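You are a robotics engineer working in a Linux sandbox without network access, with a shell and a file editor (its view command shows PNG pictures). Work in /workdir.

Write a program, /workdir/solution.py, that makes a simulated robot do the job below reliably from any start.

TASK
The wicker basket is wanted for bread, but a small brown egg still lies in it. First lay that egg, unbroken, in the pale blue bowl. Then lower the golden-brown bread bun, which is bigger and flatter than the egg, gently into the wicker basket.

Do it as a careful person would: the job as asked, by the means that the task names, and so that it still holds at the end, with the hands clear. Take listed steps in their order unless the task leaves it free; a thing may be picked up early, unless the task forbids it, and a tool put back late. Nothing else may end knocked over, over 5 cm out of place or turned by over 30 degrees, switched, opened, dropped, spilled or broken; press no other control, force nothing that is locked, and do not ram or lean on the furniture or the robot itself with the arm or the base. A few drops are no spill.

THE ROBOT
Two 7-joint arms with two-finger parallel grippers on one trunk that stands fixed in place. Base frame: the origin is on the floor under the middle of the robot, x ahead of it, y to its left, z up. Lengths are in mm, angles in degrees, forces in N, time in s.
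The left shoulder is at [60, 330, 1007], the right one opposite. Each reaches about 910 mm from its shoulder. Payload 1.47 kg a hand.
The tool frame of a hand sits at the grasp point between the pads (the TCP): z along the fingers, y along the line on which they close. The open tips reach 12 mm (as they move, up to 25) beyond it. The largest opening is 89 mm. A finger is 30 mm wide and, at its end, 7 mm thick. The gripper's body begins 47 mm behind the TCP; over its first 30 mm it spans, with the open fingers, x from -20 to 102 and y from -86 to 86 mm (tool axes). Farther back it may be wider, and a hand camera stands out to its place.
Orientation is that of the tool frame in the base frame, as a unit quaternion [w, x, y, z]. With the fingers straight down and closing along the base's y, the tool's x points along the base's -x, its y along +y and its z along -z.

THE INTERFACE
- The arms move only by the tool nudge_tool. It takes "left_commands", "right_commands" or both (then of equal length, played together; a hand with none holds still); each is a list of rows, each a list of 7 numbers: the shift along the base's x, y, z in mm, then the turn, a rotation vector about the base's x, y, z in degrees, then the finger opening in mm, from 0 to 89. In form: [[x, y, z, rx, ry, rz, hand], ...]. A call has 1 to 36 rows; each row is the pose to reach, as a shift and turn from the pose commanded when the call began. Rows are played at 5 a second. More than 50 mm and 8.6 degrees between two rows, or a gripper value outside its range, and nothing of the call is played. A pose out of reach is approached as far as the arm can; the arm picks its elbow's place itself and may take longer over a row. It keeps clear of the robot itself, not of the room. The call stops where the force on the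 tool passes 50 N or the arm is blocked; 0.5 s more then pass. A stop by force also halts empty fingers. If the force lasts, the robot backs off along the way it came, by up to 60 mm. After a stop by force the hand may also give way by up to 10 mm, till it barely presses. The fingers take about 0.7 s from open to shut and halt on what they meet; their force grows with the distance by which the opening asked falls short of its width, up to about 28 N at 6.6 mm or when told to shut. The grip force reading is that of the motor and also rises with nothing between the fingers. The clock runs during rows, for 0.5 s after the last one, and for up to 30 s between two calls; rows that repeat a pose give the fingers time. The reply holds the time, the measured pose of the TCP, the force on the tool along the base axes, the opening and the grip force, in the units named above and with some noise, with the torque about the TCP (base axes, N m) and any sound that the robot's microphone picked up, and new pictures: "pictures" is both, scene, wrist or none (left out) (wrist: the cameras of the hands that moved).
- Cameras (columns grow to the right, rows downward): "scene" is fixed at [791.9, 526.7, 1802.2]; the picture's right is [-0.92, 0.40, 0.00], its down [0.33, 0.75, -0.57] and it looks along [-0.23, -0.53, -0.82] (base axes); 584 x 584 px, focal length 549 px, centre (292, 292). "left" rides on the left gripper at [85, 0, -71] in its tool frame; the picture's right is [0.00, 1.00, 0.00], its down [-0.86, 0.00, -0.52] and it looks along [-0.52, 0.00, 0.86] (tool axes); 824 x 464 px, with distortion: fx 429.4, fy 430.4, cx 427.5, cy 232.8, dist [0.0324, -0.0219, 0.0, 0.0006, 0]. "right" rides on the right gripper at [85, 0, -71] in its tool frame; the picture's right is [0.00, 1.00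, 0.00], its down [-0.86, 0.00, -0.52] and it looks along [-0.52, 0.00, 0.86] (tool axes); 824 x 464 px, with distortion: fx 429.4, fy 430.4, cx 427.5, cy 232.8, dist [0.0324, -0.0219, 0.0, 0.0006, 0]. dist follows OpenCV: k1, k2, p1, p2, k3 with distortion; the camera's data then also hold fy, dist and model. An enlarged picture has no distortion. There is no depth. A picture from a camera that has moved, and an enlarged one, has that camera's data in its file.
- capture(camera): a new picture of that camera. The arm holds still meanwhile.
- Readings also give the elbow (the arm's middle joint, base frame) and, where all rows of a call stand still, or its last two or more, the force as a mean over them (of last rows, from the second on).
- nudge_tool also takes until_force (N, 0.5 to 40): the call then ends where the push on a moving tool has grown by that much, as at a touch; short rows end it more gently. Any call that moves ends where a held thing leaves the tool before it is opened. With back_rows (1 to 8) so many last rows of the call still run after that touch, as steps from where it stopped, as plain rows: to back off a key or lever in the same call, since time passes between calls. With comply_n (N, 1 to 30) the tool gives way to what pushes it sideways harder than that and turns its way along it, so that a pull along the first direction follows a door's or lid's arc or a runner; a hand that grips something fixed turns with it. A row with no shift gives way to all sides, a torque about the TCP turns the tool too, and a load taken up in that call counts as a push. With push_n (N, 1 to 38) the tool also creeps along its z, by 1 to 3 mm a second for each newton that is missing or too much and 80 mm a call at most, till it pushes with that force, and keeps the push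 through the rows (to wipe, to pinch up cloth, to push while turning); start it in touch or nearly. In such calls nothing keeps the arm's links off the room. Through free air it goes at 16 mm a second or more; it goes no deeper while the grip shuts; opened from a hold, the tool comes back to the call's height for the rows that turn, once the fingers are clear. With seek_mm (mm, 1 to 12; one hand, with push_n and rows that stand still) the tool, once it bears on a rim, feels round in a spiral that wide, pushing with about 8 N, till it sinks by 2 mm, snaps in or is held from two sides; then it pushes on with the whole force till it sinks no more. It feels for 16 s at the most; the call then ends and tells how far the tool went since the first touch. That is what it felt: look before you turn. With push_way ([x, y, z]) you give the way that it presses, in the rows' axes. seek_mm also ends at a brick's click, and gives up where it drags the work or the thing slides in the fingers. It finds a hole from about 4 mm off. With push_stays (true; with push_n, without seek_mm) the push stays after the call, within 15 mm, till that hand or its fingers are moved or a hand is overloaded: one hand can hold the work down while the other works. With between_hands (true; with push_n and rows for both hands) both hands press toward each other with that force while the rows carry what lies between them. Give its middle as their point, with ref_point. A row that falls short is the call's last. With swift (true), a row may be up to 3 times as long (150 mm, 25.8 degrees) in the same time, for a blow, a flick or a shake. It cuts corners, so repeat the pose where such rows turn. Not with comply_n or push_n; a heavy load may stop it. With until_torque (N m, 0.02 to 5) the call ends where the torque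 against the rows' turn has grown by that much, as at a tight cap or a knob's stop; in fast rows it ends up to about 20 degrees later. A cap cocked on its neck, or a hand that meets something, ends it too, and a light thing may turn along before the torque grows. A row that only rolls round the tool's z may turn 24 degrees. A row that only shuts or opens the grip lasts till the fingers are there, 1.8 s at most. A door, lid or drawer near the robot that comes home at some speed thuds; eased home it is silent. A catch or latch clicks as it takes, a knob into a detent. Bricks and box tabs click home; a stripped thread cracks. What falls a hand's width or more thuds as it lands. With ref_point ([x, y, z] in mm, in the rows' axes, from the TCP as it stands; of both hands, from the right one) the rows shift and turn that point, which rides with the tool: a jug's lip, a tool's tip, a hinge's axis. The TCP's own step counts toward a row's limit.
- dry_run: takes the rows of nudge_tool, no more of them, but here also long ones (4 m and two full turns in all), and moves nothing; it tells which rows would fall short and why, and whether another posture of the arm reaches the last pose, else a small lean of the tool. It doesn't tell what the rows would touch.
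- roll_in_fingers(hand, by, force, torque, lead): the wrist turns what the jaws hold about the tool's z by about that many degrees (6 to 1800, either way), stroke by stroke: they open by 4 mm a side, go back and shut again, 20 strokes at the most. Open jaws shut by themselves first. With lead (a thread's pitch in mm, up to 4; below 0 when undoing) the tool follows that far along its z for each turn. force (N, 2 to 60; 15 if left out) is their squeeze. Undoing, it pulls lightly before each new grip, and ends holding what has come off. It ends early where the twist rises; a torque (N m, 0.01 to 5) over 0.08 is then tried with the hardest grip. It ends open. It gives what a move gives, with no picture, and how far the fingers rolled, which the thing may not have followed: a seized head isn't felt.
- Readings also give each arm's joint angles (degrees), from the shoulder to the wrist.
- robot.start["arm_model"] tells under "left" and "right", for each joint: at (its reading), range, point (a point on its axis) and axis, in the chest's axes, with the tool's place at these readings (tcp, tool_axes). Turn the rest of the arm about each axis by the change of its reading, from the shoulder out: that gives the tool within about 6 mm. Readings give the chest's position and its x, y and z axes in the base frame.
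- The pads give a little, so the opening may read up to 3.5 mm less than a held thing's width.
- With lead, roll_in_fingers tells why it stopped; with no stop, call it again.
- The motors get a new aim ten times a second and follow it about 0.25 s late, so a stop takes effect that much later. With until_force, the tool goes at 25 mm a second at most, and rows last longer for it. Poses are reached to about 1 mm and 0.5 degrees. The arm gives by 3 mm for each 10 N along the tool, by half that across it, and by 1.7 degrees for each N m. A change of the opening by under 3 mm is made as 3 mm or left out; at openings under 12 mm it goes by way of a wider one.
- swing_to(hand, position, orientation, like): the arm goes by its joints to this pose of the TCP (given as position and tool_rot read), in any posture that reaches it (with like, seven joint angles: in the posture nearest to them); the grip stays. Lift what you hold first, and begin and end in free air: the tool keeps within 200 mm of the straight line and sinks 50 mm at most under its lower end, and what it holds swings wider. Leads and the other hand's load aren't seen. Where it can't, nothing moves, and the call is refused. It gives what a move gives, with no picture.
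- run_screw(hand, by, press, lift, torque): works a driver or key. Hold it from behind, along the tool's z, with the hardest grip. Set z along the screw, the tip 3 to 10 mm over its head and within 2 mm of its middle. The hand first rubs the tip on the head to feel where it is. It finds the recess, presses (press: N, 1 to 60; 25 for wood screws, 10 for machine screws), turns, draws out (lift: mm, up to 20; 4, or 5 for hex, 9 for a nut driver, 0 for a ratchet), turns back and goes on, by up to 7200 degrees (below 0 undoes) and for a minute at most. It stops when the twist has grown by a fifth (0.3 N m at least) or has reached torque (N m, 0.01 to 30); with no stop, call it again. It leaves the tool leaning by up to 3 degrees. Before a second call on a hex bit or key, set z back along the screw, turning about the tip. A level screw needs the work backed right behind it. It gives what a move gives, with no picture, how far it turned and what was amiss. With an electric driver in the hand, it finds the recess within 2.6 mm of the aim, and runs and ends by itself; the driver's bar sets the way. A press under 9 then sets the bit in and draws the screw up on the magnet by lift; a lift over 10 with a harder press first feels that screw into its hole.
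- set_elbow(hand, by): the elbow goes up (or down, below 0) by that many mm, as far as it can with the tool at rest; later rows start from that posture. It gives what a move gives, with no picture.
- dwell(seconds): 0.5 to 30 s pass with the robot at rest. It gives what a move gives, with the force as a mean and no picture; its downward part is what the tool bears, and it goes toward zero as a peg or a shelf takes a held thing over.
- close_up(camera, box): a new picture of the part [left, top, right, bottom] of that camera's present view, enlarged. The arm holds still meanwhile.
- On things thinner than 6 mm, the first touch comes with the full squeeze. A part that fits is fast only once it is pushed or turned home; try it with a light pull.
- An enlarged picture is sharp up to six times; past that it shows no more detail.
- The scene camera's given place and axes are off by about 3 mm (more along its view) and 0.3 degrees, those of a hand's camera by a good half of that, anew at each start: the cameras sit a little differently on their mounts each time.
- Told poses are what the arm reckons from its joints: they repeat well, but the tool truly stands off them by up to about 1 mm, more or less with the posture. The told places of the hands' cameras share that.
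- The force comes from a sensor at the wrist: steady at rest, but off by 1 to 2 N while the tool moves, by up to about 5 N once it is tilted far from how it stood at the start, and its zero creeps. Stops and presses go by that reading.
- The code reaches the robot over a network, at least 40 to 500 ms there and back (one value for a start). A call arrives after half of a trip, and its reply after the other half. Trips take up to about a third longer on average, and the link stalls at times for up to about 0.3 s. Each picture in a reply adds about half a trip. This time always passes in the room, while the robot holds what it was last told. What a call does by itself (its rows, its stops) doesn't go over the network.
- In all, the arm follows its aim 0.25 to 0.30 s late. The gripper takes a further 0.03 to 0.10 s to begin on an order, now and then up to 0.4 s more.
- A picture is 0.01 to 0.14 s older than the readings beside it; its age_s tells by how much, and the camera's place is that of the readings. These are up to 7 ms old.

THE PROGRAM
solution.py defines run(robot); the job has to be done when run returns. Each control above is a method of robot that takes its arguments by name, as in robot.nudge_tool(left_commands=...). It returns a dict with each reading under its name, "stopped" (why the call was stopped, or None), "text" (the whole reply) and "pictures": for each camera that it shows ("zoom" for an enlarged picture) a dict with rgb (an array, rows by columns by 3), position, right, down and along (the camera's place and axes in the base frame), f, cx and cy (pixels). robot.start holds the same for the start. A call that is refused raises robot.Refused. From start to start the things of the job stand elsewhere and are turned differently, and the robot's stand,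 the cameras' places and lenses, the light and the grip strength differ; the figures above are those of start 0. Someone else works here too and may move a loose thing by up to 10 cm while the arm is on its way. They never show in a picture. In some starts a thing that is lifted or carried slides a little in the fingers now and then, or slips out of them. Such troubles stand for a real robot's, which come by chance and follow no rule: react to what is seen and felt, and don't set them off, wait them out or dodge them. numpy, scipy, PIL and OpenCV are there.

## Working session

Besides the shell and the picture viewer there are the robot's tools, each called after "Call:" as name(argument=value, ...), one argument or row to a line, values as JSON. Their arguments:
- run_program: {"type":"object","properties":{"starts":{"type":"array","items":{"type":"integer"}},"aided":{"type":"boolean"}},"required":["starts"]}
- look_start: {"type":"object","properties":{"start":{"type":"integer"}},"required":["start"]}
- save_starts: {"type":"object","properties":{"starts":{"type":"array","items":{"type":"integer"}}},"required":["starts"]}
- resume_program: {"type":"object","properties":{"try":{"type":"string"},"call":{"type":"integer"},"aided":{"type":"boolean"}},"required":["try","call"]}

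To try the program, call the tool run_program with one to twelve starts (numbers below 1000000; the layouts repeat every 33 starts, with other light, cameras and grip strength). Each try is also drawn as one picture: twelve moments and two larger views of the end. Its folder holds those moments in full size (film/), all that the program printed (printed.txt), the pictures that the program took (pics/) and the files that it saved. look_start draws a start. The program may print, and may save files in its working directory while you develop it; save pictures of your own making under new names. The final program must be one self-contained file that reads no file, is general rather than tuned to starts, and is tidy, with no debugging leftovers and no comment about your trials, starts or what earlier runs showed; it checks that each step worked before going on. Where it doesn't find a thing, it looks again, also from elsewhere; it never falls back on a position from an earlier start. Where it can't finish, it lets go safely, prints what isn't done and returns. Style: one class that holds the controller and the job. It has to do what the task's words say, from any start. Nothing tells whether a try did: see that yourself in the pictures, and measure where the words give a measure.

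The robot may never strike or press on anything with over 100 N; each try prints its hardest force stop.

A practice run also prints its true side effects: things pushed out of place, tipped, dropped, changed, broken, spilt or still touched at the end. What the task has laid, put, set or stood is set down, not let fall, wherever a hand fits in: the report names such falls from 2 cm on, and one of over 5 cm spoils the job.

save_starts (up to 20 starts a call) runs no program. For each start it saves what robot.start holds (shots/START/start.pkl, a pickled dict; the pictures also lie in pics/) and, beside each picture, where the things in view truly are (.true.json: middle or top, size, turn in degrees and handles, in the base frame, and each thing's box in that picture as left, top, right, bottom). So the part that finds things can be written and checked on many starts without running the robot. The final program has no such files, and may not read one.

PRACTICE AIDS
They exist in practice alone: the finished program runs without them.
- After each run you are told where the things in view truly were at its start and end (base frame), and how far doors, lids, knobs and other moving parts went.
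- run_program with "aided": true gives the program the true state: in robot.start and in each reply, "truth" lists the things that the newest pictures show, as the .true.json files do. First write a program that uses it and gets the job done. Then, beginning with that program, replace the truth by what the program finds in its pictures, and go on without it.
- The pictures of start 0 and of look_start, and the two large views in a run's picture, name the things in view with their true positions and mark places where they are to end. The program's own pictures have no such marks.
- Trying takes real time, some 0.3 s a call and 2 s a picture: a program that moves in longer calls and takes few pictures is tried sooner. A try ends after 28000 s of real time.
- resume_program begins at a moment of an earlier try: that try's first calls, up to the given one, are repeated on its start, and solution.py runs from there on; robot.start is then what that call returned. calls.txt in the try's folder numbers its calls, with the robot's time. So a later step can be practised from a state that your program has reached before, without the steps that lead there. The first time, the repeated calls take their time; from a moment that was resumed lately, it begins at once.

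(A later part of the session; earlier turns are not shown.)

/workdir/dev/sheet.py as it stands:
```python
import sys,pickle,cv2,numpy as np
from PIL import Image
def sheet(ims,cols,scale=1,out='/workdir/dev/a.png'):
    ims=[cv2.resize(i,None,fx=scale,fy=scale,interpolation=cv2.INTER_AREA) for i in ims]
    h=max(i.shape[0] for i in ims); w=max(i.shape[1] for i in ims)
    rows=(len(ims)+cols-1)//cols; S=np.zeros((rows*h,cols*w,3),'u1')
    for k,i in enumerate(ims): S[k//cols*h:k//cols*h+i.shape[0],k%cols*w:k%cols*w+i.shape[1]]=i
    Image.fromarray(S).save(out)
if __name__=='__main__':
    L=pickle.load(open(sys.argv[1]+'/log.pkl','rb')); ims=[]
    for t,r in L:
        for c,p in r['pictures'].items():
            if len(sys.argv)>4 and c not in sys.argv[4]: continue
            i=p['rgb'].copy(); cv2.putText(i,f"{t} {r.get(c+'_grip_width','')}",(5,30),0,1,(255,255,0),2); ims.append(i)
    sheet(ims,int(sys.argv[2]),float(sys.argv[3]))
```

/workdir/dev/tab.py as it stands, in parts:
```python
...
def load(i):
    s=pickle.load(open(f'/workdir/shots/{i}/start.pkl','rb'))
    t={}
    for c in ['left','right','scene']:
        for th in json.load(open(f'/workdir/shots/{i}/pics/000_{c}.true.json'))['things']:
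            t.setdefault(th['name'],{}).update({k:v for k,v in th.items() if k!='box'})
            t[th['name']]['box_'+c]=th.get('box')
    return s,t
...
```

Call:
run_program(
  starts=[0,7],
  aided=true,
)

```text
start 0: the program ran to its end; ended at 140 s after 78 calls; force stops 0; side effects: none; picture: runs/011_start0/film.png
truly, at the start (base frame, mm): egg middle [661.0, 46.0, 935.0], turned -86.0 degrees; blue bowl middle [706.0, -309.0, 935.0], turned 153.0 degrees; bun middle [788.0, 275.0, 928.0]; wicker basket middle [668.0, 20.0, 960.0], turned 180.0 degrees
truly, at the end (base frame, mm): egg middle [704.0, -312.0, 941.0], turned -89.0 degrees; blue bowl middle [706.0, -309.0, 935.0], turned 153.0 degrees; bun middle [670.0, 19.0, 934.0]; wicker basket middle [668.0, 20.0, 960.0], turned 180.0 degrees
truly, parts that move: tap spout turns from 0 (shut) to 60 (open) degrees: 0 at the start, 0 to 0 on the way, 0 at the end
f0.1  
   in hand [-1.8  0.1 14.1] planned [-1.6 -0.   8.2]
83.7 transfer>take>rise>move l [787.5, 273.9, 1069.7] F[-0.6, 0.1, 0.0] w70.8 f0.0  
   in hand [-16.4  -4.2 142.8] planned [-1.6 -0.   8.2]
85.1 transfer>take>let_go>set_fingers l [787.5, 274.0, 1069.8] F[-0.6, 0.2, 0.0] w88.0 f0.1  
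87.3 transfer>survey>park>rise>move l [787.5, 274.2, 1139.8] F[-0.5, 0.2, -0.3] w88.0 f0.1  
89.5 transfer>survey>park>swing l [339.9, 379.8, 1219.5] F[-0.9, 0.2, -0.7] w88.0 f0.0 [-10, -38, 0, 110, 0, 97, 0] 
91.4 transfer>inspect>travel>swing l [605.0, 50.8, 1214.8] F[-0.5, -0.3, -0.9] w88.0 f0.0 [22, 6, 6, 81, -1, 62, 1] 
92.6 transfer>inspect>travel>move l [637.3, 36.7, 1215.0] F[0.0, 0.2, -0.4] w88.0 f0.1  
95.8 transfer>inspect>travel>move l [782.5, 279.3, 1154.5] F[-0.2, 0.0, -0.3] w88.0 f0.0  
97.9 transfer>take>approach>hover>travel>move l [817.6, 276.2, 1070.6] F[-0.6, 0.4, -0.2] w88.0 f0.0  
102.7 transfer>take>approach>move l [817.8, 276.1, 983.0] F[0.0, 0.1, -0.2] w88.0 f0.1  
106.0 transfer>take>move l [817.7, 275.7, 938.2] F[0.0, 0.1, -0.2] w88.0 f0.0  
107.4 transfer>take>set_fingers l [817.8, 276.1, 938.3] F[-0.6, 0.1, -0.4] w80.0 f0.2  
108.8 transfer>take>set_fingers l [817.7, 276.1, 938.4] F[-0.6, 0.0, -0.2] w71.2 f0.2  
   in hand [-3.1  1.2  8.9] planned [-2.6 -0.   8.2]
110.8 transfer>take>move l [817.5, 275.6, 953.2] F[-0.5, 0.2, -1.2] w70.8 f0.0  
   in hand [-4.2  0.6 13.6] planned [-2.6 -0.   8.2]
114.0 transfer>take>rise>move l [817.6, 275.8, 1069.7] F[0.0, 0.7, -0.6] w70.8 f0.0  
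   in hand [-4.2  0.6 15.3] planned [-2.6 -0.   8.2]
119.0 transfer>set_down>approach>hover>travel>move l [669.9, 20.3, 1070.5] F[-0.4, 0.4, -0.6] w70.8 f0.1  
   in hand [-4.3  1.2 17. ] planned [-2.6 -0.   8.2]
   in hand [-4.3  1.2 17. ] planned [-2.6 -0.   8.2]
126.2 transfer>set_down>lower_to_rest>move l [669.4, 20.7, 957.9] F[-0.3, 0.1, -0.5] w70.8 f0.3  
131.3 transfer>set_down>lower_to_rest>move l [669.8, 20.2, 941.0] F[-0.5, -0.3, 0.5] w71.2 f0.7  
   in hand [-1.7  0.5  6.8] planned [-2.6 -0.   8.2]
132.8 transfer>set_down>let_go>set_fingers l [669.8, 20.2, 941.0] F[-0.6, -0.1, -0.2] w88.0 f0.0  
136.1 transfer>set_down>let_go>rise>move l [669.7, 20.0, 1070.0] F[-0.3, 0.1, -0.4] w88.0 f0.0  
138.1 transfer>inspect>travel>move l [637.1, 37.5, 1215.3] F[-0.2, 0.1, -0.1] w88.0 f0.0  
The bun lies in the basket.
139.9 park>swing l [340.1, 379.6, 1220.2] F[-0.5, -0.1, 0.2] w88.0 f0.1 [-9, -38, 0, 110, 0, 97, 0] 
{'egg', 'basket', 'bun', 'bowl'} [True, True]

start 7: the program ran to its end; ended at 284 s after 126 calls; force stops 0; side effects: none; picture: runs/011_start7/film.png
truly, at the start (base frame, mm): egg middle [835.0, 48.0, 935.0], turned -83.0 degrees; blue bowl middle [756.0, -305.0, 935.0], turned 126.0 degrees; bun middle [631.0, 117.0, 928.0]; wicker basket middle [845.0, 20.0, 960.0], turned 180.0 degrees
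truly, at the end (base frame, mm): egg middle [754.0, -311.0, 941.0], turned -89.0 degrees; blue bowl middle [756.0, -305.0, 935.0], turned 126.0 degrees; bun middle [857.0, 1.0, 934.0]; wicker basket middle [857.0, 2.0, 960.0], turned 169.0 degrees
truly, parts that move: tap spout turns from 0 (shut) to 60 (open) degrees: 0 at the start, 0 to 0 on the way, 0 at the end; sink unit cupboard door turns from 0 (shut) to 94 (open) degrees: 0 at the start, 0 to 0 on the way, 0 at the end
] w70.8 f0.3  
   in hand [-1.1  0.1  8.3] planned [-1.6 -0.   8.2]
218.0 transfer>take>move r [630.4, 117.2, 951.5] F[-0.2, 0.1, -0.3] w70.5 f0.2  
   in hand [-1.2  0.3 13.5] planned [-1.6 -0.   8.2]
222.0 transfer>take>rise>move r [631.1, 117.1, 1069.8] F[0.0, 0.2, -0.1] w70.5 f0.6  
   in hand [-2.1 -0.1 14.9] planned [-1.6 -0.   8.2]
226.7 transfer>set_down>approach>hover>travel>move r [751.2, -63.2, 1069.6] F[-0.2, 0.0, -0.2] w70.5 f0.1  
   in hand [-1.8  0.2 16. ] planned [-1.6 -0.   8.2]
   in hand [-1.8  0.2 16. ] planned [-1.6 -0.   8.2]
235.0 transfer>set_down>lower_to_rest>move r [751.8, -63.1, 957.1] F[-0.3, 0.2, -0.4] w70.5 f0.0  
240.4 transfer>set_down>lower_to_rest>move r [751.9, -63.1, 940.0] F[-0.2, 0.1, 0.9] w70.8 f0.9  
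   in hand [-0.3  0.3  6.1] planned [-1.6 -0.   8.2]
242.6 transfer>set_down>let_go>set_fingers r [751.9, -63.1, 940.1] F[0.0, 0.2, 0.4] w87.6 f0.1  
246.2 transfer>set_down>let_go>rise>move r [752.1, -63.6, 1070.0] F[-0.2, 0.2, 0.2] w87.6 f0.0  
248.5 transfer>inspect>travel>move r [712.0, -78.4, 1214.2] F[-0.2, 0.2, 0.4] w87.6 f0.0  
The bun lies in the basket.
251.3 return_basket>inspect>travel>park>swing r [340.5, -380.2, 1220.0] F[-0.3, 0.0, 0.3] w87.6 f0.0 [-10, -38, 0, 110, 0, 97, 0] 
253.6 return_basket>inspect>travel>swing l [672.0, -18.4, 1214.9] F[0.3, 0.0, 0.5] w88.8 f0.0 [29, 32, 2, 43, -1, 74, 0] 
255.1 return_basket>inspect>travel>move l [703.0, -34.0, 1210.8] F[0.6, -0.3, 0.3] w88.8 f0.0  
258.2 return_basket>slide_basket>hover>travel>move l [654.8, -119.9, 1070.0] F[0.5, 0.0, 1.0] w45.9 f0.1  
262.9 return_basket>slide_basket>move l [655.3, -119.3, 1005.5] F[0.4, 0.0, 0.8] w45.9 f0.0  
264.6 return_basket>slide_basket>set_fingers l [655.3, -119.3, 1005.7] F[0.3, -0.1, 0.8] w21.9 f0.1  
266.4 return_basket>slide_basket>set_fingers l [654.5, -119.3, 1005.9] F[-0.1, -0.3, 1.9] w14.7 f16.0  
274.4 return_basket>slide_basket>move l [755.7, -46.5, 1006.0] F[-0.7, -0.5, 1.1] w15.3 f16.4  
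276.2 return_basket>slide_basket>set_fingers l [755.7, -46.5, 1005.9] F[0.3, -0.1, 0.8] w45.6 f0.1  
278.7 return_basket>slide_basket>rise>move l [755.5, -46.5, 1070.3] F[0.4, -0.1, 0.6] w45.6 f0.0  
281.2 park>rise>move l [754.0, -47.4, 1140.8] F[0.4, -0.1, 0.7] w45.6 f0.1  
283.8 park>swing l [340.2, 379.7, 1219.8] F[0.2, 0.0, 0.0] w45.6 f0.0 [-10, -38, 0, 110, 0, 97, 0] 
   * moved bun [752. -63. 935.] -> [857.   1. 935.]
   * moved basket [752. -63. 960.] -> [857.   2. 960.]
{'basket', 'bun', 'bowl', 'egg'} [True, True]
```

```bash
cd /workdir; cut -c1-260 runs/011_start7/printed.txt | head -170
```

```text
4.6 transfer>inspect>travel>park>swing l [340.7, 379.4, 1219.7] F[-0.3, 0.0, -0.7] w88.8 f0.0 [-10, -37, 0, 110, 0, 98, 0] 
8.3 transfer>inspect>travel>swing r [685.8, -308.4, 1214.9] F[-0.2, -0.2, 0.2] w88.8 f0.1 [6, 9, -4, 77, 1, 63, 0] 
10.0 transfer>inspect>travel>move r [721.1, -305.8, 1160.5] F[0.0, -0.1, 0.0] w88.8 f0.0  
13.9 transfer>inspect>travel>move r [768.7, -13.3, 1201.3] F[0.0, -0.1, 0.1] w88.8 f0.2  
18.1 transfer>slide_basket>hover>travel>move r [814.2, -88.2, 1070.3] F[-0.4, 0.1, 0.4] w45.6 f0.1  
22.8 transfer>slide_basket>move r [814.2, -88.2, 1005.9] F[-0.4, 0.2, 0.2] w45.6 f0.1  
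24.7 transfer>slide_basket>set_fingers r [814.0, -88.1, 1005.2] F[-0.2, 0.0, 0.2] w21.6 f0.1  
26.3 transfer>slide_basket>set_fingers r [814.0, -87.9, 1005.1] F[-0.9, 0.2, -0.1] w14.1 f2.8  
28.1 transfer>slide_basket>set_fingers r [814.1, -87.8, 1005.1] F[-0.2, -0.1, 0.2] w45.9 f0.0  
30.6 transfer>slide_basket>rise>move r [813.5, -87.3, 1070.4] F[-0.4, -0.1, 0.4] w45.9 f0.1  
34.1 transfer>inspect>travel>move r [720.6, -305.2, 1161.1] F[-0.2, 0.0, 0.5] w45.9 f0.0  
38.0 transfer>inspect>travel>move r [768.7, -15.1, 1201.2] F[-0.1, 0.1, 0.3] w45.9 f0.0  
42.3 transfer>slide_basket>hover>travel>move r [813.4, -89.8, 1070.8] F[-0.3, 0.3, 0.2] w45.9 f0.0  
47.0 transfer>slide_basket>move r [813.8, -89.7, 1005.5] F[-0.1, 0.3, 0.3] w45.9 f0.0  
48.6 transfer>slide_basket>set_fingers r [813.8, -89.8, 1005.6] F[0.0, 0.3, 0.4] w21.9 f0.0  
50.4 transfer>slide_basket>set_fingers r [813.6, -89.4, 1006.7] F[-0.7, 0.5, 1.8] w14.1 f2.8  stopped in row 3 (right hand): the held thing left the tool; the commanded pose is now the measured one
51.5 transfer>slide_basket>set_fingers r [813.7, -89.9, 1006.3] F[0.8, 1.0, 1.7] w14.1 f2.9  stopped in row 3 (right hand): the held thing left the tool; the commanded pose is now the measured one
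53.3 transfer>slide_basket>set_fingers r [813.6, -89.9, 1006.3] F[-0.4, 0.0, 0.4] w45.6 f0.0  
55.8 transfer>slide_basket>rise>move r [814.0, -89.9, 1070.0] F[-0.3, 0.1, 0.3] w45.6 f0.1  
59.3 transfer>inspect>travel>move r [721.0, -307.0, 1160.6] F[-0.4, 0.2, 0.4] w45.6 f0.1  
63.3 transfer>inspect>travel>move r [767.3, -17.8, 1201.2] F[-0.1, 0.0, 0.6] w45.6 f0.0  
67.5 transfer>slide_basket>hover>travel>move r [812.7, -92.8, 1070.7] F[-0.1, 0.3, 0.2] w45.6 f0.0  
72.2 transfer>slide_basket>move r [812.6, -93.2, 1005.4] F[-0.3, 0.2, 0.3] w45.6 f0.1  
73.8 transfer>slide_basket>set_fingers r [812.6, -93.1, 1005.5] F[-0.5, 0.2, 0.3] w21.6 f0.1  
75.5 transfer>slide_basket>set_fingers r [812.5, -92.5, 1005.3] F[-0.8, 0.2, 0.1] w14.1 f3.3  
77.1 transfer>slide_basket>set_fingers r [812.6, -92.4, 1005.2] F[-0.4, 0.1, 0.4] w45.6 f0.1  
79.6 transfer>slide_basket>rise>move r [812.9, -92.4, 1070.4] F[-0.4, 0.4, 0.2] w45.6 f0.2  
83.0 transfer>inspect>travel>move r [720.4, -306.2, 1160.7] F[-0.1, 0.5, 0.3] w45.6 f0.2  
   * moved basket [844.  16. 960.] -> [843.  13. 960.]
87.0 transfer>inspect>travel>move r [765.8, -20.8, 1200.9] F[-0.4, 0.3, 0.4] w45.6 f0.1  
90.8 transfer>slide_basket>hover>travel>move r [830.6, -99.6, 1070.4] F[-0.2, 0.1, 0.4] w45.6 f0.0  
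95.4 transfer>slide_basket>move r [830.7, -99.6, 1005.2] F[-0.4, 0.3, 0.2] w45.6 f0.1  
97.1 transfer>slide_basket>set_fingers r [830.7, -99.4, 1005.2] F[-0.4, 0.6, 0.3] w21.6 f0.0  
99.4 transfer>slide_basket>set_fingers r [830.6, -99.4, 1005.5] F[-1.6, 0.9, 0.9] w18.0 f15.8  
106.1 transfer>slide_basket>move r [749.5, -158.0, 1005.6] F[0.2, 0.7, 0.9] w18.0 f15.5  
107.9 transfer>slide_basket>set_fingers r [749.4, -157.7, 1005.4] F[-0.3, 0.4, 0.7] w46.5 f0.1  
110.4 transfer>slide_basket>rise>move r [749.3, -158.1, 1070.4] F[-0.1, 0.4, 0.3] w46.5 f0.2  
113.2 transfer>inspect>travel>move r [721.1, -307.0, 1160.7] F[-0.3, 0.4, 0.2] w46.5 f0.1  
   * moved egg [834.  41. 935.] -> [761. -14. 935.]
   * moved basket [843.  13. 960.] -> [767. -47. 960.]
116.7 transfer>inspect>travel>move r [721.0, -65.4, 1212.7] F[-0.2, 0.0, 0.4] w46.5 f0.1  
120.6 transfer>slide_basket>hover>travel>move r [751.4, -159.3, 1070.4] F[-0.2, 0.2, 0.3] w46.5 f0.1  
125.3 transfer>slide_basket>move r [751.1, -159.1, 1005.0] F[-0.4, 0.1, 0.3] w46.5 f0.0  
126.9 transfer>slide_basket>set_fingers r [751.1, -159.0, 1005.1] F[-0.3, 0.1, 0.4] w21.6 f0.2  
129.1 transfer>slide_basket>set_fingers r [750.4, -158.7, 1005.7] F[-1.4, 1.7, 0.5] w18.0 f15.7  
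131.6 transfer>slide_basket>move r [730.6, -173.3, 1005.3] F[0.7, 0.9, 0.8] w17.7 f15.2  
133.2 transfer>slide_basket>set_fingers r [730.5, -173.3, 1005.2] F[0.3, 0.3, 0.2] w46.5 f0.1  
135.7 transfer>slide_basket>rise>move r [729.7, -173.0, 1070.6] F[-0.4, 0.1, 0.0] w46.5 f0.1  
138.4 transfer>inspect>travel>move r [720.8, -306.2, 1161.0] F[0.0, 0.2, 0.1] w46.5 f0.1  
   * moved egg [761. -14. 935.] -> [748. -29. 935.]
   * moved basket [767. -47. 960.] -> [752. -63. 960.]
142.0 transfer>inspect>travel>move r [712.6, -78.1, 1214.1] F[-0.1, 0.0, 0.1] w46.5 f0.0  
146.0 transfer>take>approach>hover>travel>move r [744.7, -60.1, 1070.1] F[0.1, 0.0, 0.0] w58.5 f0.0  
151.1 transfer>take>approach>move r [746.0, -42.6, 993.5] F[0.1, 0.3, 0.2] w58.5 f0.0  
155.3 transfer>take>move r [746.9, -32.3, 948.9] F[-0.2, 0.0, 0.0] w58.5 f0.1  
157.0 transfer>take>set_fingers r [746.8, -32.2, 948.9] F[-0.3, 0.0, 0.1] w49.2 f0.1  
158.6 transfer>take>set_fingers r [746.8, -32.2, 949.0] F[-0.1, 0.5, 0.5] w43.2 f0.3  
160.1 transfer>take>set_fingers r [746.8, -32.2, 949.1] F[-0.2, -0.1, 0.2] w42.3 f17.7  
162.5 transfer>take>move r [747.4, -35.9, 963.4] F[-0.3, 0.2, -0.6] w42.3 f17.7  
165.8 transfer>take>rise>move r [744.7, -59.9, 1070.3] F[0.0, 0.1, -0.5] w42.3 f17.5  
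170.3 transfer>set_down>approach>hover>travel>move r [756.7, -305.5, 1070.5] F[-0.2, 0.2, -0.3] w42.3 f18.2  
   in hand [-1.4  1.5 13.5] planned [-1.3 -0.  13.6]
175.0 transfer>set_down>approach>move r [756.6, -305.2, 1000.9] F[-0.5, 0.1, -0.3] w42.3 f17.7  
   in hand [-1.   1.8 13.9] planned [-1.3 -0.  13.6]
178.2 transfer>set_down>lower_to_rest>move r [757.1, -305.1, 971.8] F[-0.2, 0.5, -0.5] w42.3 f18.3  
183.6 transfer>set_down>lower_to_rest>move r [756.8, -305.1, 957.0] F[-0.3, 0.3, 0.3] w42.3 f17.7  stopped in row 22 (right hand): the force on the tool changed by as much as was asked; the commanded pose now lies on the row's line, as far along as the tool go
185.2 transfer>set_down>let_go>set_fingers r [756.8, -305.2, 957.0] F[-0.1, 0.1, 0.0] w51.6 f0.2  
188.7 transfer>set_down>let_go>rise>move r [756.7, -304.8, 1069.9] F[-0.1, 0.0, 0.1] w51.6 f0.0  
190.9 transfer>inspect>travel>move r [720.7, -306.3, 1166.2] F[0.0, 0.4, 0.1] w51.6 f0.1  
   * moved egg [ 757. -307.  987.] -> [ 754. -311.  941.]
The egg lies in the bowl.
194.9 transfer>inspect>travel>move r [712.3, -78.0, 1214.1] F[-0.2, 0.2, 0.2] w51.6 f0.0  
198.2 transfer>inspect>travel>move r [602.8, 95.6, 1153.8] F[0.0, -0.1, 0.1] w51.6 f0.0  
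202.4 transfer>take>approach>hover>travel>move r [631.0, 116.9, 1069.7] F[0.3, 0.1, 0.2] w88.5 f0.0  
207.9 transfer>take>approach>move r [631.0, 117.4, 982.6] F[0.1, 0.2, -0.1] w88.5 f0.1  
212.0 transfer>take>move r [630.8, 116.7, 937.0] F[0.0, 0.1, 0.2] w88.5 f0.1  
213.6 transfer>take>set_fingers r [630.8, 116.8, 937.3] F[0.1, 0.1, 0.1] w79.5 f0.1  
215.3 transfer>take>set_fingers r [630.8, 116.8, 937.4] F[0.0, 0.1, 0.4] w70.8 f0.3  
   in hand [-1.1  0.1  8.3] planned [-1.6 -0.   8.2]
218.0 transfer>take>move r [630.4, 117.2, 951.5] F[-0.2, 0.1, -0.3] w70.5 f0.2  
   in hand [-1.2  0.3 13.5] planned [-1.6 -0.   8.2]
222.0 transfer>take>rise>move r [631.1, 117.1, 1069.8] F[0.0, 0.2, -0.1] w70.5 f0.6  
   in hand [-2.1 -0.1 14.9] planned [-1.6 -0.   8.2]
226.7 transfer>set_down>approach>hover>travel>move r [751.2, -63.2, 1069.6] F[-0.2, 0.0, -0.2] w70.5 f0.1  
   in hand [-1.8  0.2 16. ] planned [-1.6 -0.   8.2]
   in hand [-1.8  0.2 16. ] planned [-1.6 -0.   8.2]
235.0 transfer>set_down>lower_to_rest>move r [751.8, -63.1, 957.1] F[-0.3, 0.2, -0.4] w70.5 f0.0  
240.4 transfer>set_down>lower_to_rest>move r [751.9, -63.1, 940.0] F[-0.2, 0.1, 0.9] w70.8 f0.9  
   in hand [-0.3  0.3  6.1] planned [-1.6 -0.   8.2]
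242.6 transfer>set_down>let_go>set_fingers r [751.9, -63.1, 940.1] F[0.0, 0.2, 0.4] w87.6 f0.1  
246.2 transfer>set_down>let_go>rise>move r [752.1, -63.6, 1070.0] F[-0.2, 0.2, 0.2] w87.6 f0.0  
248.5 transfer>inspect>travel>move r [712.0, -78.4, 1214.2] F[-0.2, 0.2, 0.4] w87.6 f0.0  
The bun lies in the basket.
251.3 return_basket>inspect>travel>park>swing r [340.5, -380.2, 1220.0] F[-0.3, 0.0, 0.3] w87.6 f0.0 [-10, -38, 0, 110, 0, 97, 0] 
253.6 return_basket>inspect>travel>swing l [672.0, -18.4, 1214.9] F[0.3, 0.0, 0.5] w88.8 f0.0 [29, 32, 2, 43, -1, 74, 0] 
255.1 return_basket>inspect>travel>move l [703.0, -34.0, 1210.8] F[0.6, -0.3, 0.3] w88.8 f0.0  
258.2 return_basket>slide_basket>hover>travel>move l [654.8, -119.9, 1070.0] F[0.5, 0.0, 1.0] w45.9 f0.1  
262.9 return_basket>slide_basket>move l [655.3, -119.3, 1005.5] F[0.4, 0.0, 0.8] w45.9 f0.0  
264.6 return_basket>slide_basket>set_fingers l [655.3, -119.3, 1005.7] F[0.3, -0.1, 0.8] w21.9 f0.1  
266.4 return_basket>slide_basket>set_fingers l [654.5, -119.3, 1005.9] F[-0.1, -0.3, 1.9] w14.7 f16.0  
274.4 return_basket>slide_basket>move l [755.7, -46.5, 1006.0] F[-0.7, -0.5, 1.1] w15.3 f16.4  
276.2 return_basket>slide_basket>set_fingers l [755.7, -46.5, 1005.9] F[0.3, -0.1, 0.8] w45.6 f0.1  
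278.7 return_basket>slide_basket>rise>move l [755.5, -46.5, 1070.3] F[0.4, -0.1, 0.6] w45.6 f0.0  
281.2 park>rise>move l [754.0, -47.4, 1140.8] F[0.4, -0.1, 0.7] w45.6 f0.1  
283.8 park>swing l [340.2, 379.7, 1219.8] F[0.2, 0.0, 0.0] w45.6 f0.0 [-10, -38, 0, 110, 0, 97, 0] 
   * moved bun [752. -63. 935.] -> [857.   1. 935.]
   * moved basket [752. -63. 960.] -> [857.   2. 960.]
{'basket', 'bun', 'bowl', 'egg'} [True, True]
```

View /workdir/runs/011_start7/film.png

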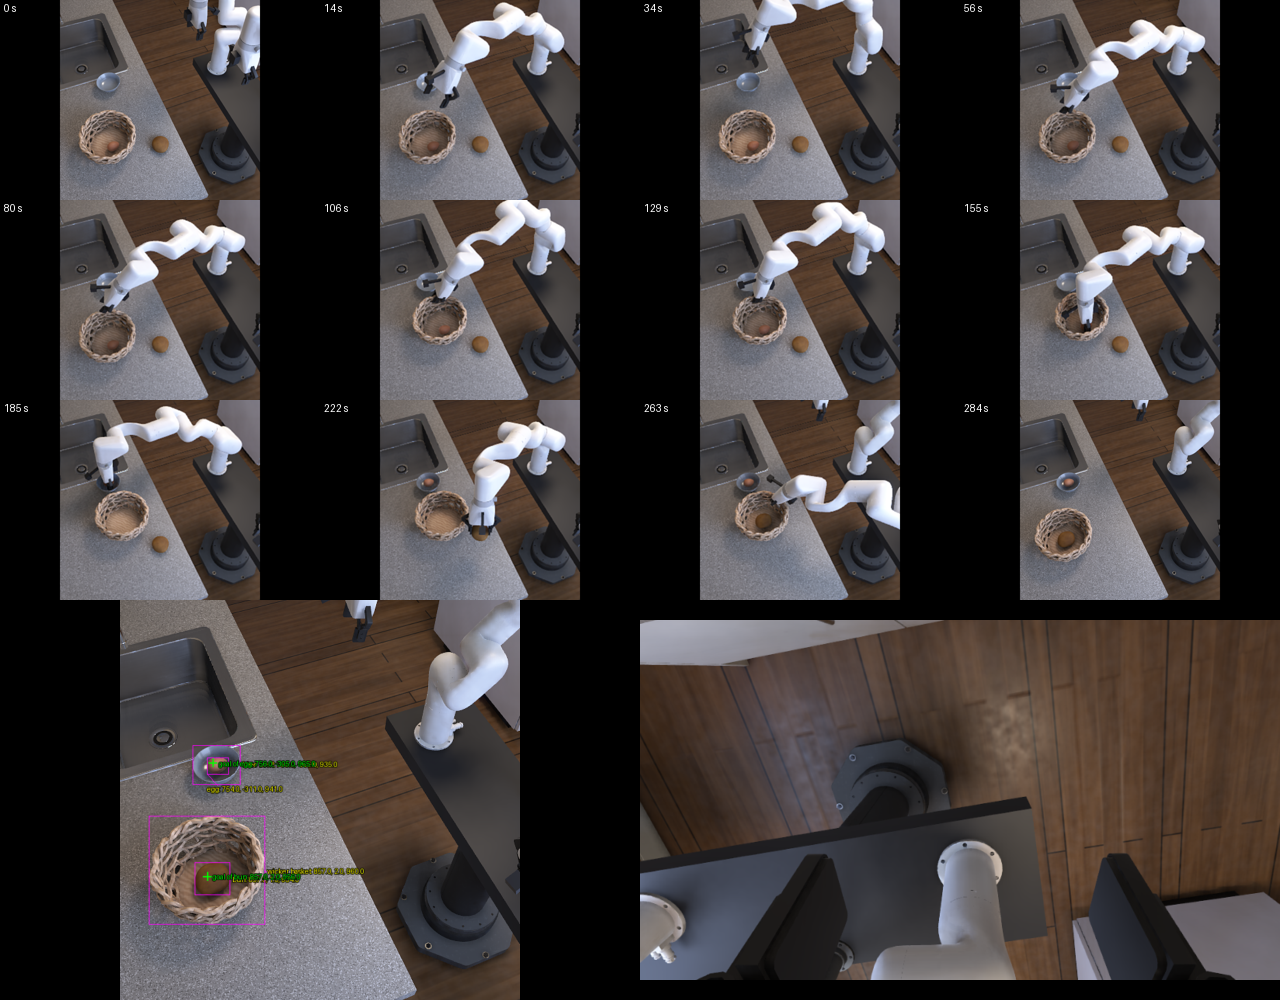

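```bash
cd /workdir; cut -c1-220 runs/011_start0/printed.txt | head -60; ls runs/011_start0 runs/011_start0/pics | head -50
```

```text
4.0 transfer>inspect>travel>park>swing l [341.1, 379.4, 1219.9] F[0.0, 0.1, -0.3] w88.8 f0.0 [-10, -37, 0, 110, 0, 98, 0] 
7.5 transfer>inspect>travel>swing r [636.3, -312.6, 1215.3] F[0.2, -0.2, 0.1] w88.8 f0.1 [8, -2, -6, 90, 0, 61, 0] 
8.9 transfer>inspect>travel>move r [670.4, -308.1, 1160.3] F[-0.1, -0.2, 0.2] w88.8 f0.0  
12.3 transfer>inspect>travel>move r [636.7, 4.5, 1214.8] F[-0.5, -0.3, 0.1] w88.8 f0.1  
15.6 transfer>take>approach>hover>travel>move r [661.0, 21.9, 1069.8] F[-0.1, 0.0, -0.1] w58.0 f0.0  
20.0 transfer>take>approach>move r [660.6, 36.3, 993.6] F[0.3, -0.1, -0.2] w58.0 f0.1  
23.4 transfer>take>move r [660.4, 44.3, 948.2] F[0.0, 0.0, 0.1] w58.0 f0.1  
24.7 transfer>take>set_fingers r [660.4, 44.3, 948.1] F[-0.1, -0.2, 0.1] w48.8 f0.2  
26.1 transfer>take>set_fingers r [660.4, 44.3, 948.2] F[0.0, -0.1, -0.2] w42.8 f0.0  
27.3 transfer>take>set_fingers r [660.4, 44.4, 948.3] F[0.0, -0.3, 0.0] w42.0 f17.6  
29.2 transfer>take>move r [660.1, 42.4, 963.2] F[0.1, -0.1, -0.6] w42.0 f17.6  
32.2 transfer>take>rise>move r [661.8, 23.3, 1069.9] F[0.0, 0.3, -0.7] w42.0 f18.5  
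37.5 transfer>set_down>approach>hover>travel>move r [706.5, -307.8, 1070.0] F[0.3, 0.1, -0.5] w42.0 f18.0  
   in hand [-0.9  1.2 13. ] planned [-1.  -0.  13.6]
41.5 transfer>set_down>approach>move r [706.5, -307.9, 1000.1] F[-0.1, -0.1, -0.5] w42.0 f18.1  
   in hand [-0.6  1.1 13.1] planned [-1.  -0.  13.6]
44.0 transfer>set_down>lower_to_rest>move r [706.6, -307.7, 971.0] F[0.0, 0.2, -0.4] w42.0 f18.1  
49.0 transfer>set_down>lower_to_rest>move r [706.9, -307.9, 956.0] F[-0.4, -0.1, 0.6] w42.0 f17.6  stopped in row 23 (right hand): the force on the tool changed by as much as was asked; the commanded pose now lies on the
50.4 transfer>set_down>let_go>set_fingers r [706.9, -307.9, 956.1] F[-0.1, 0.0, -0.1] w52.4 f0.1  
53.5 transfer>set_down>let_go>rise>move r [706.2, -307.4, 1070.9] F[0.2, 0.2, 0.3] w52.4 f0.1  
55.9 transfer>inspect>travel>move r [670.7, -310.2, 1166.9] F[0.2, -0.1, 0.1] w52.4 f0.0  
   * moved egg [ 706. -309.  987.] -> [ 704. -312.  941.]
The egg lies in the bowl.
57.8 transfer>inspect>travel>park>swing r [340.1, -380.0, 1219.8] F[-0.3, 0.1, -0.1] w52.4 f0.0 [-10, -38, 0, 110, 0, 97, 0] 
60.2 transfer>inspect>travel>swing l [605.9, 52.7, 1215.3] F[-0.5, 0.0, -0.2] w88.8 f0.1 [21, 6, 7, 81, -1, 62, 0] 
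62.1 transfer>inspect>travel>move l [636.6, 34.9, 1215.1] F[-0.1, 0.0, -0.2] w88.8 f0.0  
65.2 transfer>inspect>travel>move l [752.2, 276.8, 1154.3] F[-0.1, 0.0, -0.5] w88.8 f0.1  
67.5 transfer>take>approach>hover>travel>move l [788.3, 274.2, 1069.2] F[-0.3, -0.1, -0.2] w88.8 f0.1  
72.3 transfer>take>approach>move l [787.4, 274.1, 982.8] F[-0.1, 0.2, 0.0] w88.8 f0.1  
75.7 transfer>take>move l [787.3, 274.1, 937.4] F[0.1, -0.2, -0.2] w88.8 f0.0  
77.0 transfer>take>set_fingers l [787.4, 274.2, 937.5] F[0.0, 0.0, -0.3] w80.0 f0.0  
78.4 transfer>take>set_fingers l [787.4, 274.3, 937.6] F[-0.1, 0.1, 0.0] w71.2 f0.9  
   in hand [-0.9  0.2  9.6] planned [-1.6 -0.   8.2]
80.4 transfer>take>move l [787.6, 274.2, 952.2] F[-0.2, 0.1, -0.3] w70.8 f0.1  
   in hand [-1.8  0.1 14.1] planned [-1.6 -0.   8.2]
83.7 transfer>take>rise>move l [787.5, 273.9, 1069.7] F[-0.6, 0.1, 0.0] w70.8 f0.0  
   in hand [-16.4  -4.2 142.8] planned [-1.6 -0.   8.2]
85.1 transfer>take>let_go>set_fingers l [787.5, 274.0, 1069.8] F[-0.6, 0.2, 0.0] w88.0 f0.1  
87.3 transfer>survey>park>rise>move l [787.5, 274.2, 1139.8] F[-0.5, 0.2, -0.3] w88.0 f0.1  
89.5 transfer>survey>park>swing l [339.9, 379.8, 1219.5] F[-0.9, 0.2, -0.7] w88.0 f0.0 [-10, -38, 0, 110, 0, 97, 0] 
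91.4 transfer>inspect>travel>swing l [605.0, 50.8, 1214.8] F[-0.5, -0.3, -0.9] w88.0 f0.0 [22, 6, 6, 81, -1, 62, 1] 
92.6 transfer>inspect>travel>move l [637.3, 36.7, 1215.0] F[0.0, 0.2, -0.4] w88.0 f0.1  
95.8 transfer>inspect>travel>move l [782.5, 279.3, 1154.5] F[-0.2, 0.0, -0.3] w88.0 f0.0  
97.9 transfer>take>approach>hover>travel>move l [817.6, 276.2, 1070.6] F[-0.6, 0.4, -0.2] w88.0 f0.0  
102.7 transfer>take>approach>move l [817.8, 276.1, 983.0] F[0.0, 0.1, -0.2] w88.0 f0.1  
106.0 transfer>take>move l [817.7, 275.7, 938.2] F[0.0, 0.1, -0.2] w88.0 f0.0  
107.4 transfer>take>set_fingers l [817.8, 276.1, 938.3] F[-0.6, 0.1, -0.4] w80.0 f0.2  
108.8 transfer>take>set_fingers l [817.7, 276.1, 938.4] F[-0.6, 0.0, -0.2] w71.2 f0.2  
   in hand [-3.1  1.2  8.9] planned [-2.6 -0.   8.2]
110.8 transfer>take>move l [817.5, 275.6, 953.2] F[-0.5, 0.2, -1.2] w70.8 f0.0  
   in hand [-4.2  0.6 13.6] planned [-2.6 -0.   8.2]
114.0 transfer>take>rise>move l [817.6, 275.8, 1069.7] F[0.0, 0.7, -0.6] w70.8 f0.0  
   in hand [-4.2  0.6 15.3] planned [-2.6 -0.   8.2]
119.0 transfer>set_down>approach>hover>travel>move l [669.9, 20.3, 1070.5] F[-0.4, 0.4, -0.6] w70.8 f0.1  
   in hand [-4.3  1.2 17. ] planned [-2.6 -0.   8.2]
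   in hand [-4.3  1.2 17. ] planned [-2.6 -0.   8.2]
126.2 transfer>set_down>lower_to_rest>move l [669.4, 20.7, 957.9] F[-0.3, 0.1, -0.5] w70.8 f0.3  
131.3 transfer>set_down>lower_to_rest>move l [669.8, 20.2, 941.0] F[-0.5, -0.3, 0.5] w71.2 f0.7  
   in hand [-1.7  0.5  6.8] planned [-2.6 -0.   8.2]
132.8 transfer>set_down>let_go>set_fingers l [669.8, 20.2, 941.0] F[-0.6, -0.1, -0.2] w88.0 f0.0  
runs/011_start0:
calls.txt
film
film.png
log.pkl
pics
printed.txt
solution.py

runs/011_start0/pics:
000_left.json
000_left.png
000_right.json
000_right.png
000_scene.json
000_scene.png
001_scene.json
001_scene.png
006_right.json
006_right.png
008_right.json
008_right.png
011_right.json
011_right.png
013_right.json
013_right.png
024_right.json
024_right.png
026_right.json
026_right.png
035_right.json
035_right.png
040_left.json
040_left.png
042_left.json
042_left.png
045_left.json
045_left.png
047_left.json
047_left.png
052_left.json
052_left.png
054_left.json
054_left.png
057_left.json
057_left.png
062_scene.json
062_scene.png
065_left.json
065_left.png
```

```bash
cd /workdir; cat > dev/logs.py <<'E'
import pickle,cv2,numpy as np,sys,glob
sys.path.insert(0,'/workdir/dev')
from sheet import sheet
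def loadlog(d):
    L=pickle.load(open(d+'/log.pkl','rb'))
    for p in L: p['picture']['rgb']=cv2.imdecode(p['picture']['rgb'],-1)
    return L
if __name__=='__main__':
    L=loadlog(sys.argv[1]); ims=[]
    for k,p in enumerate(L):
        i=p['picture']['rgb'].copy(); 
        if i.shape[0]>464: i=cv2.resize(i,(464,464))
        cv2.putText(i,f"{k} {p['t']:.0f} {p['who'][-40:]}",(5,30),0,0.9,(255,255,0),2); ims.append(i)
    a,b=(int(v) for v in sys.argv[2:4]) if len(sys.argv)>2 else (0,99)
    ims=ims[a:b]; c=4 if len(ims)>9 else 3 if len(ims)>4 else 2
    sheet(ims,c,min(1,1600/c/824))
E
python dev/logs.py runs/011_start0
```

```text
(no output)
```

View /workdir/dev/a.png

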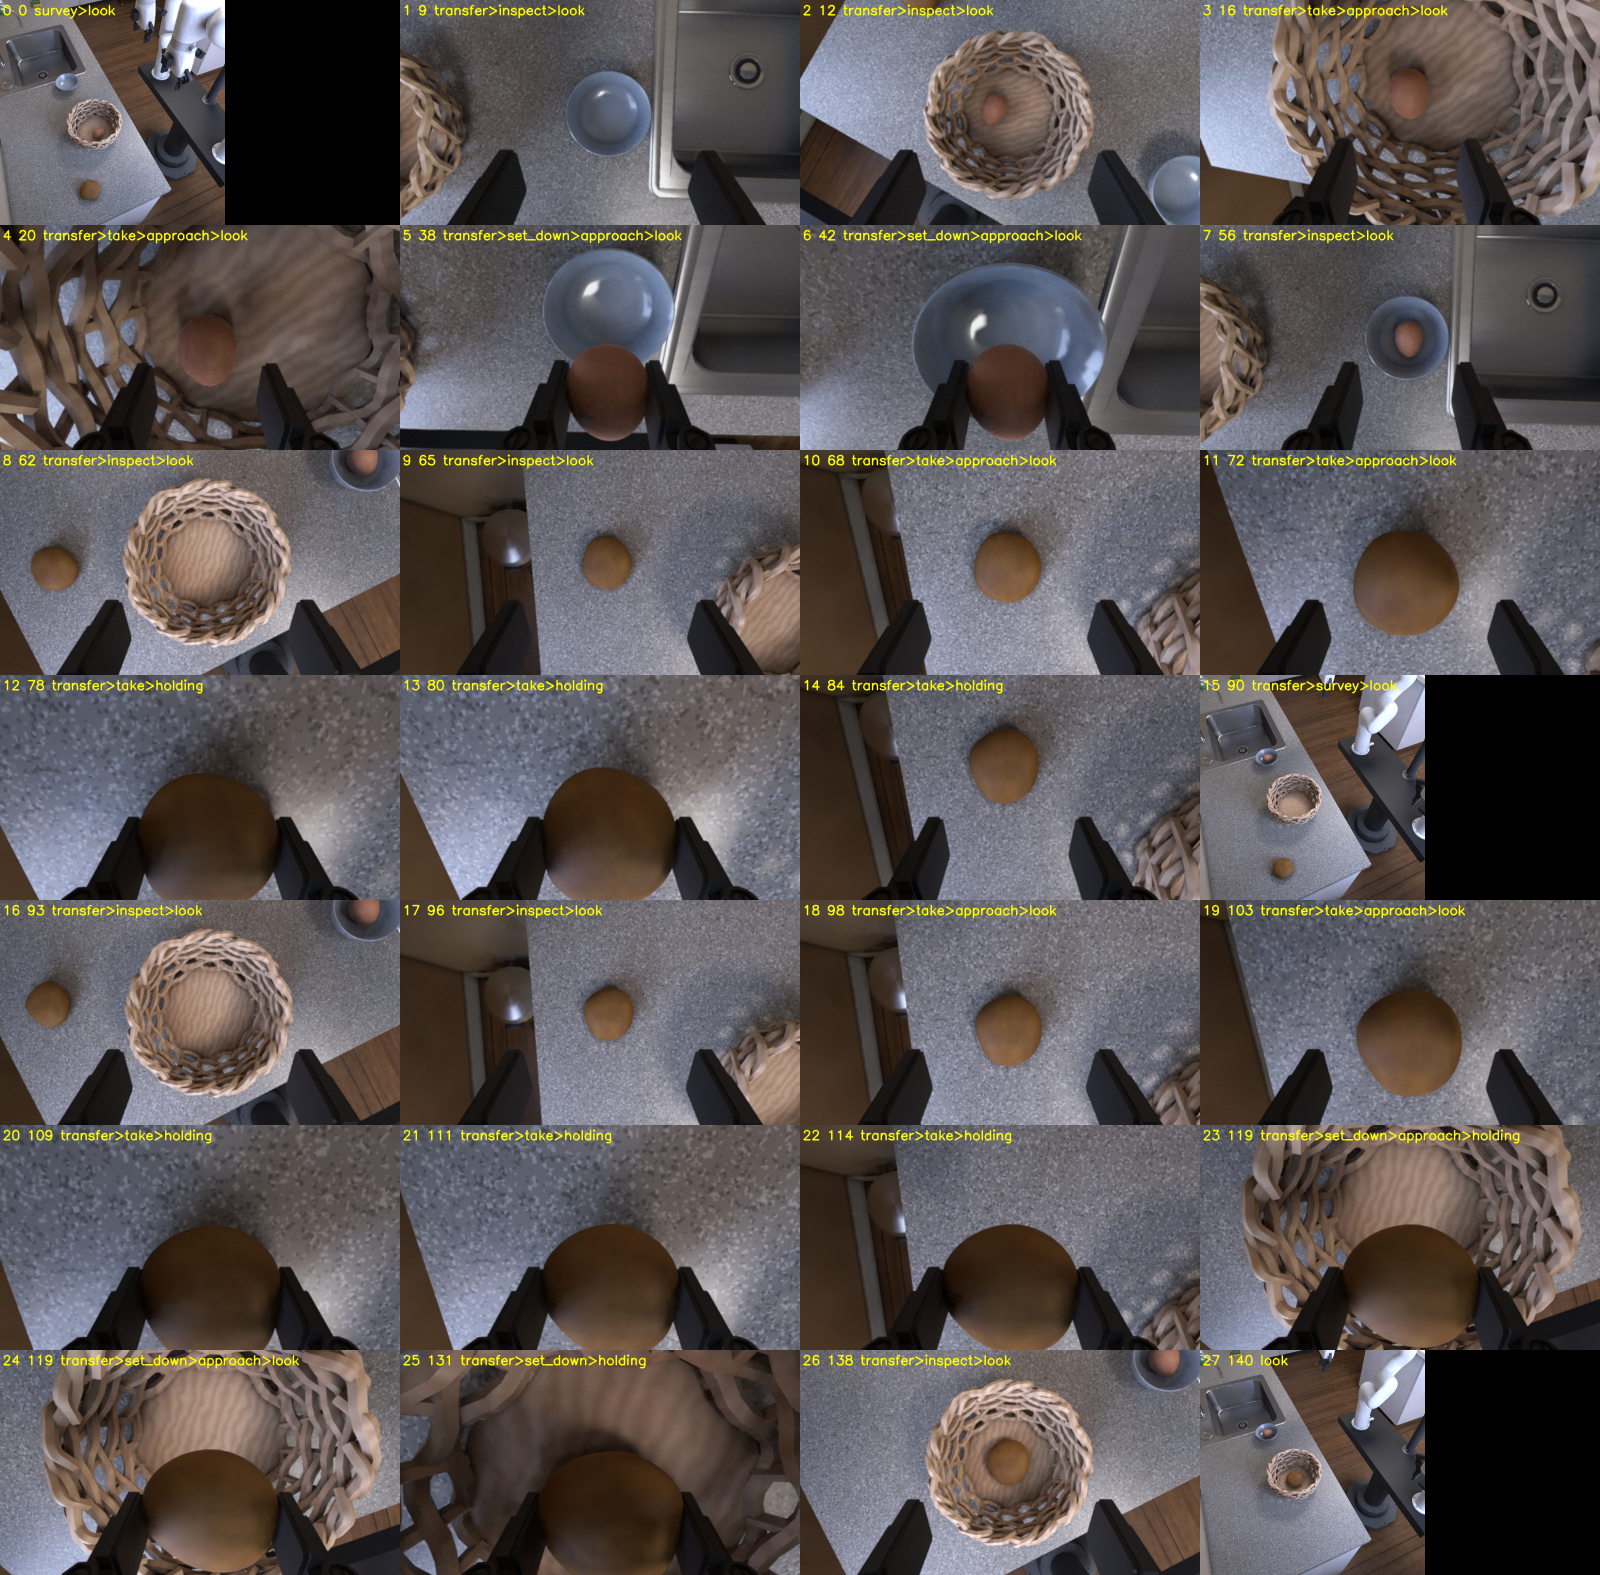

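```bash
cd /workdir; python - <<'E'
import sys; sys.path.insert(0,'dev')
from logs import *
L=loadlog('runs/011_start0'); ims=[]
for k in (10,14,18,11,19,26):
    i=L[k]['picture']['rgb']; b=L[k]['truth']['bun']['raw']; print(k,b)
    x0,y0,x1,y1=b['box']; cx,cy=(x0+x1)//2,(y0+y1)//2; r=int(max(x1-x0,y1-y0)*0.6)
    cx,cy=int(cx),int(cy)
    ims.append(cv2.resize(i[max(cy-r,0):cy+r,cx-r:cx+r],(400,400),interpolation=cv2.INTER_CUBIC))
sheet(ims,3,1)
E
```

```text
10 {'name': 'bun', 'centre': [788.0, 275.0, 928.0], 'corners': [[800.0, 239.0, 929.0], [827.0, 289.0, 928.0], [774.0, 313.0, 927.0], [748.0, 263.0, 927.0]], 'top_z': 948.0}Traceback (most recent call last):
  File "<stdin>", line 6, in <module>
KeyError: 'box'
```

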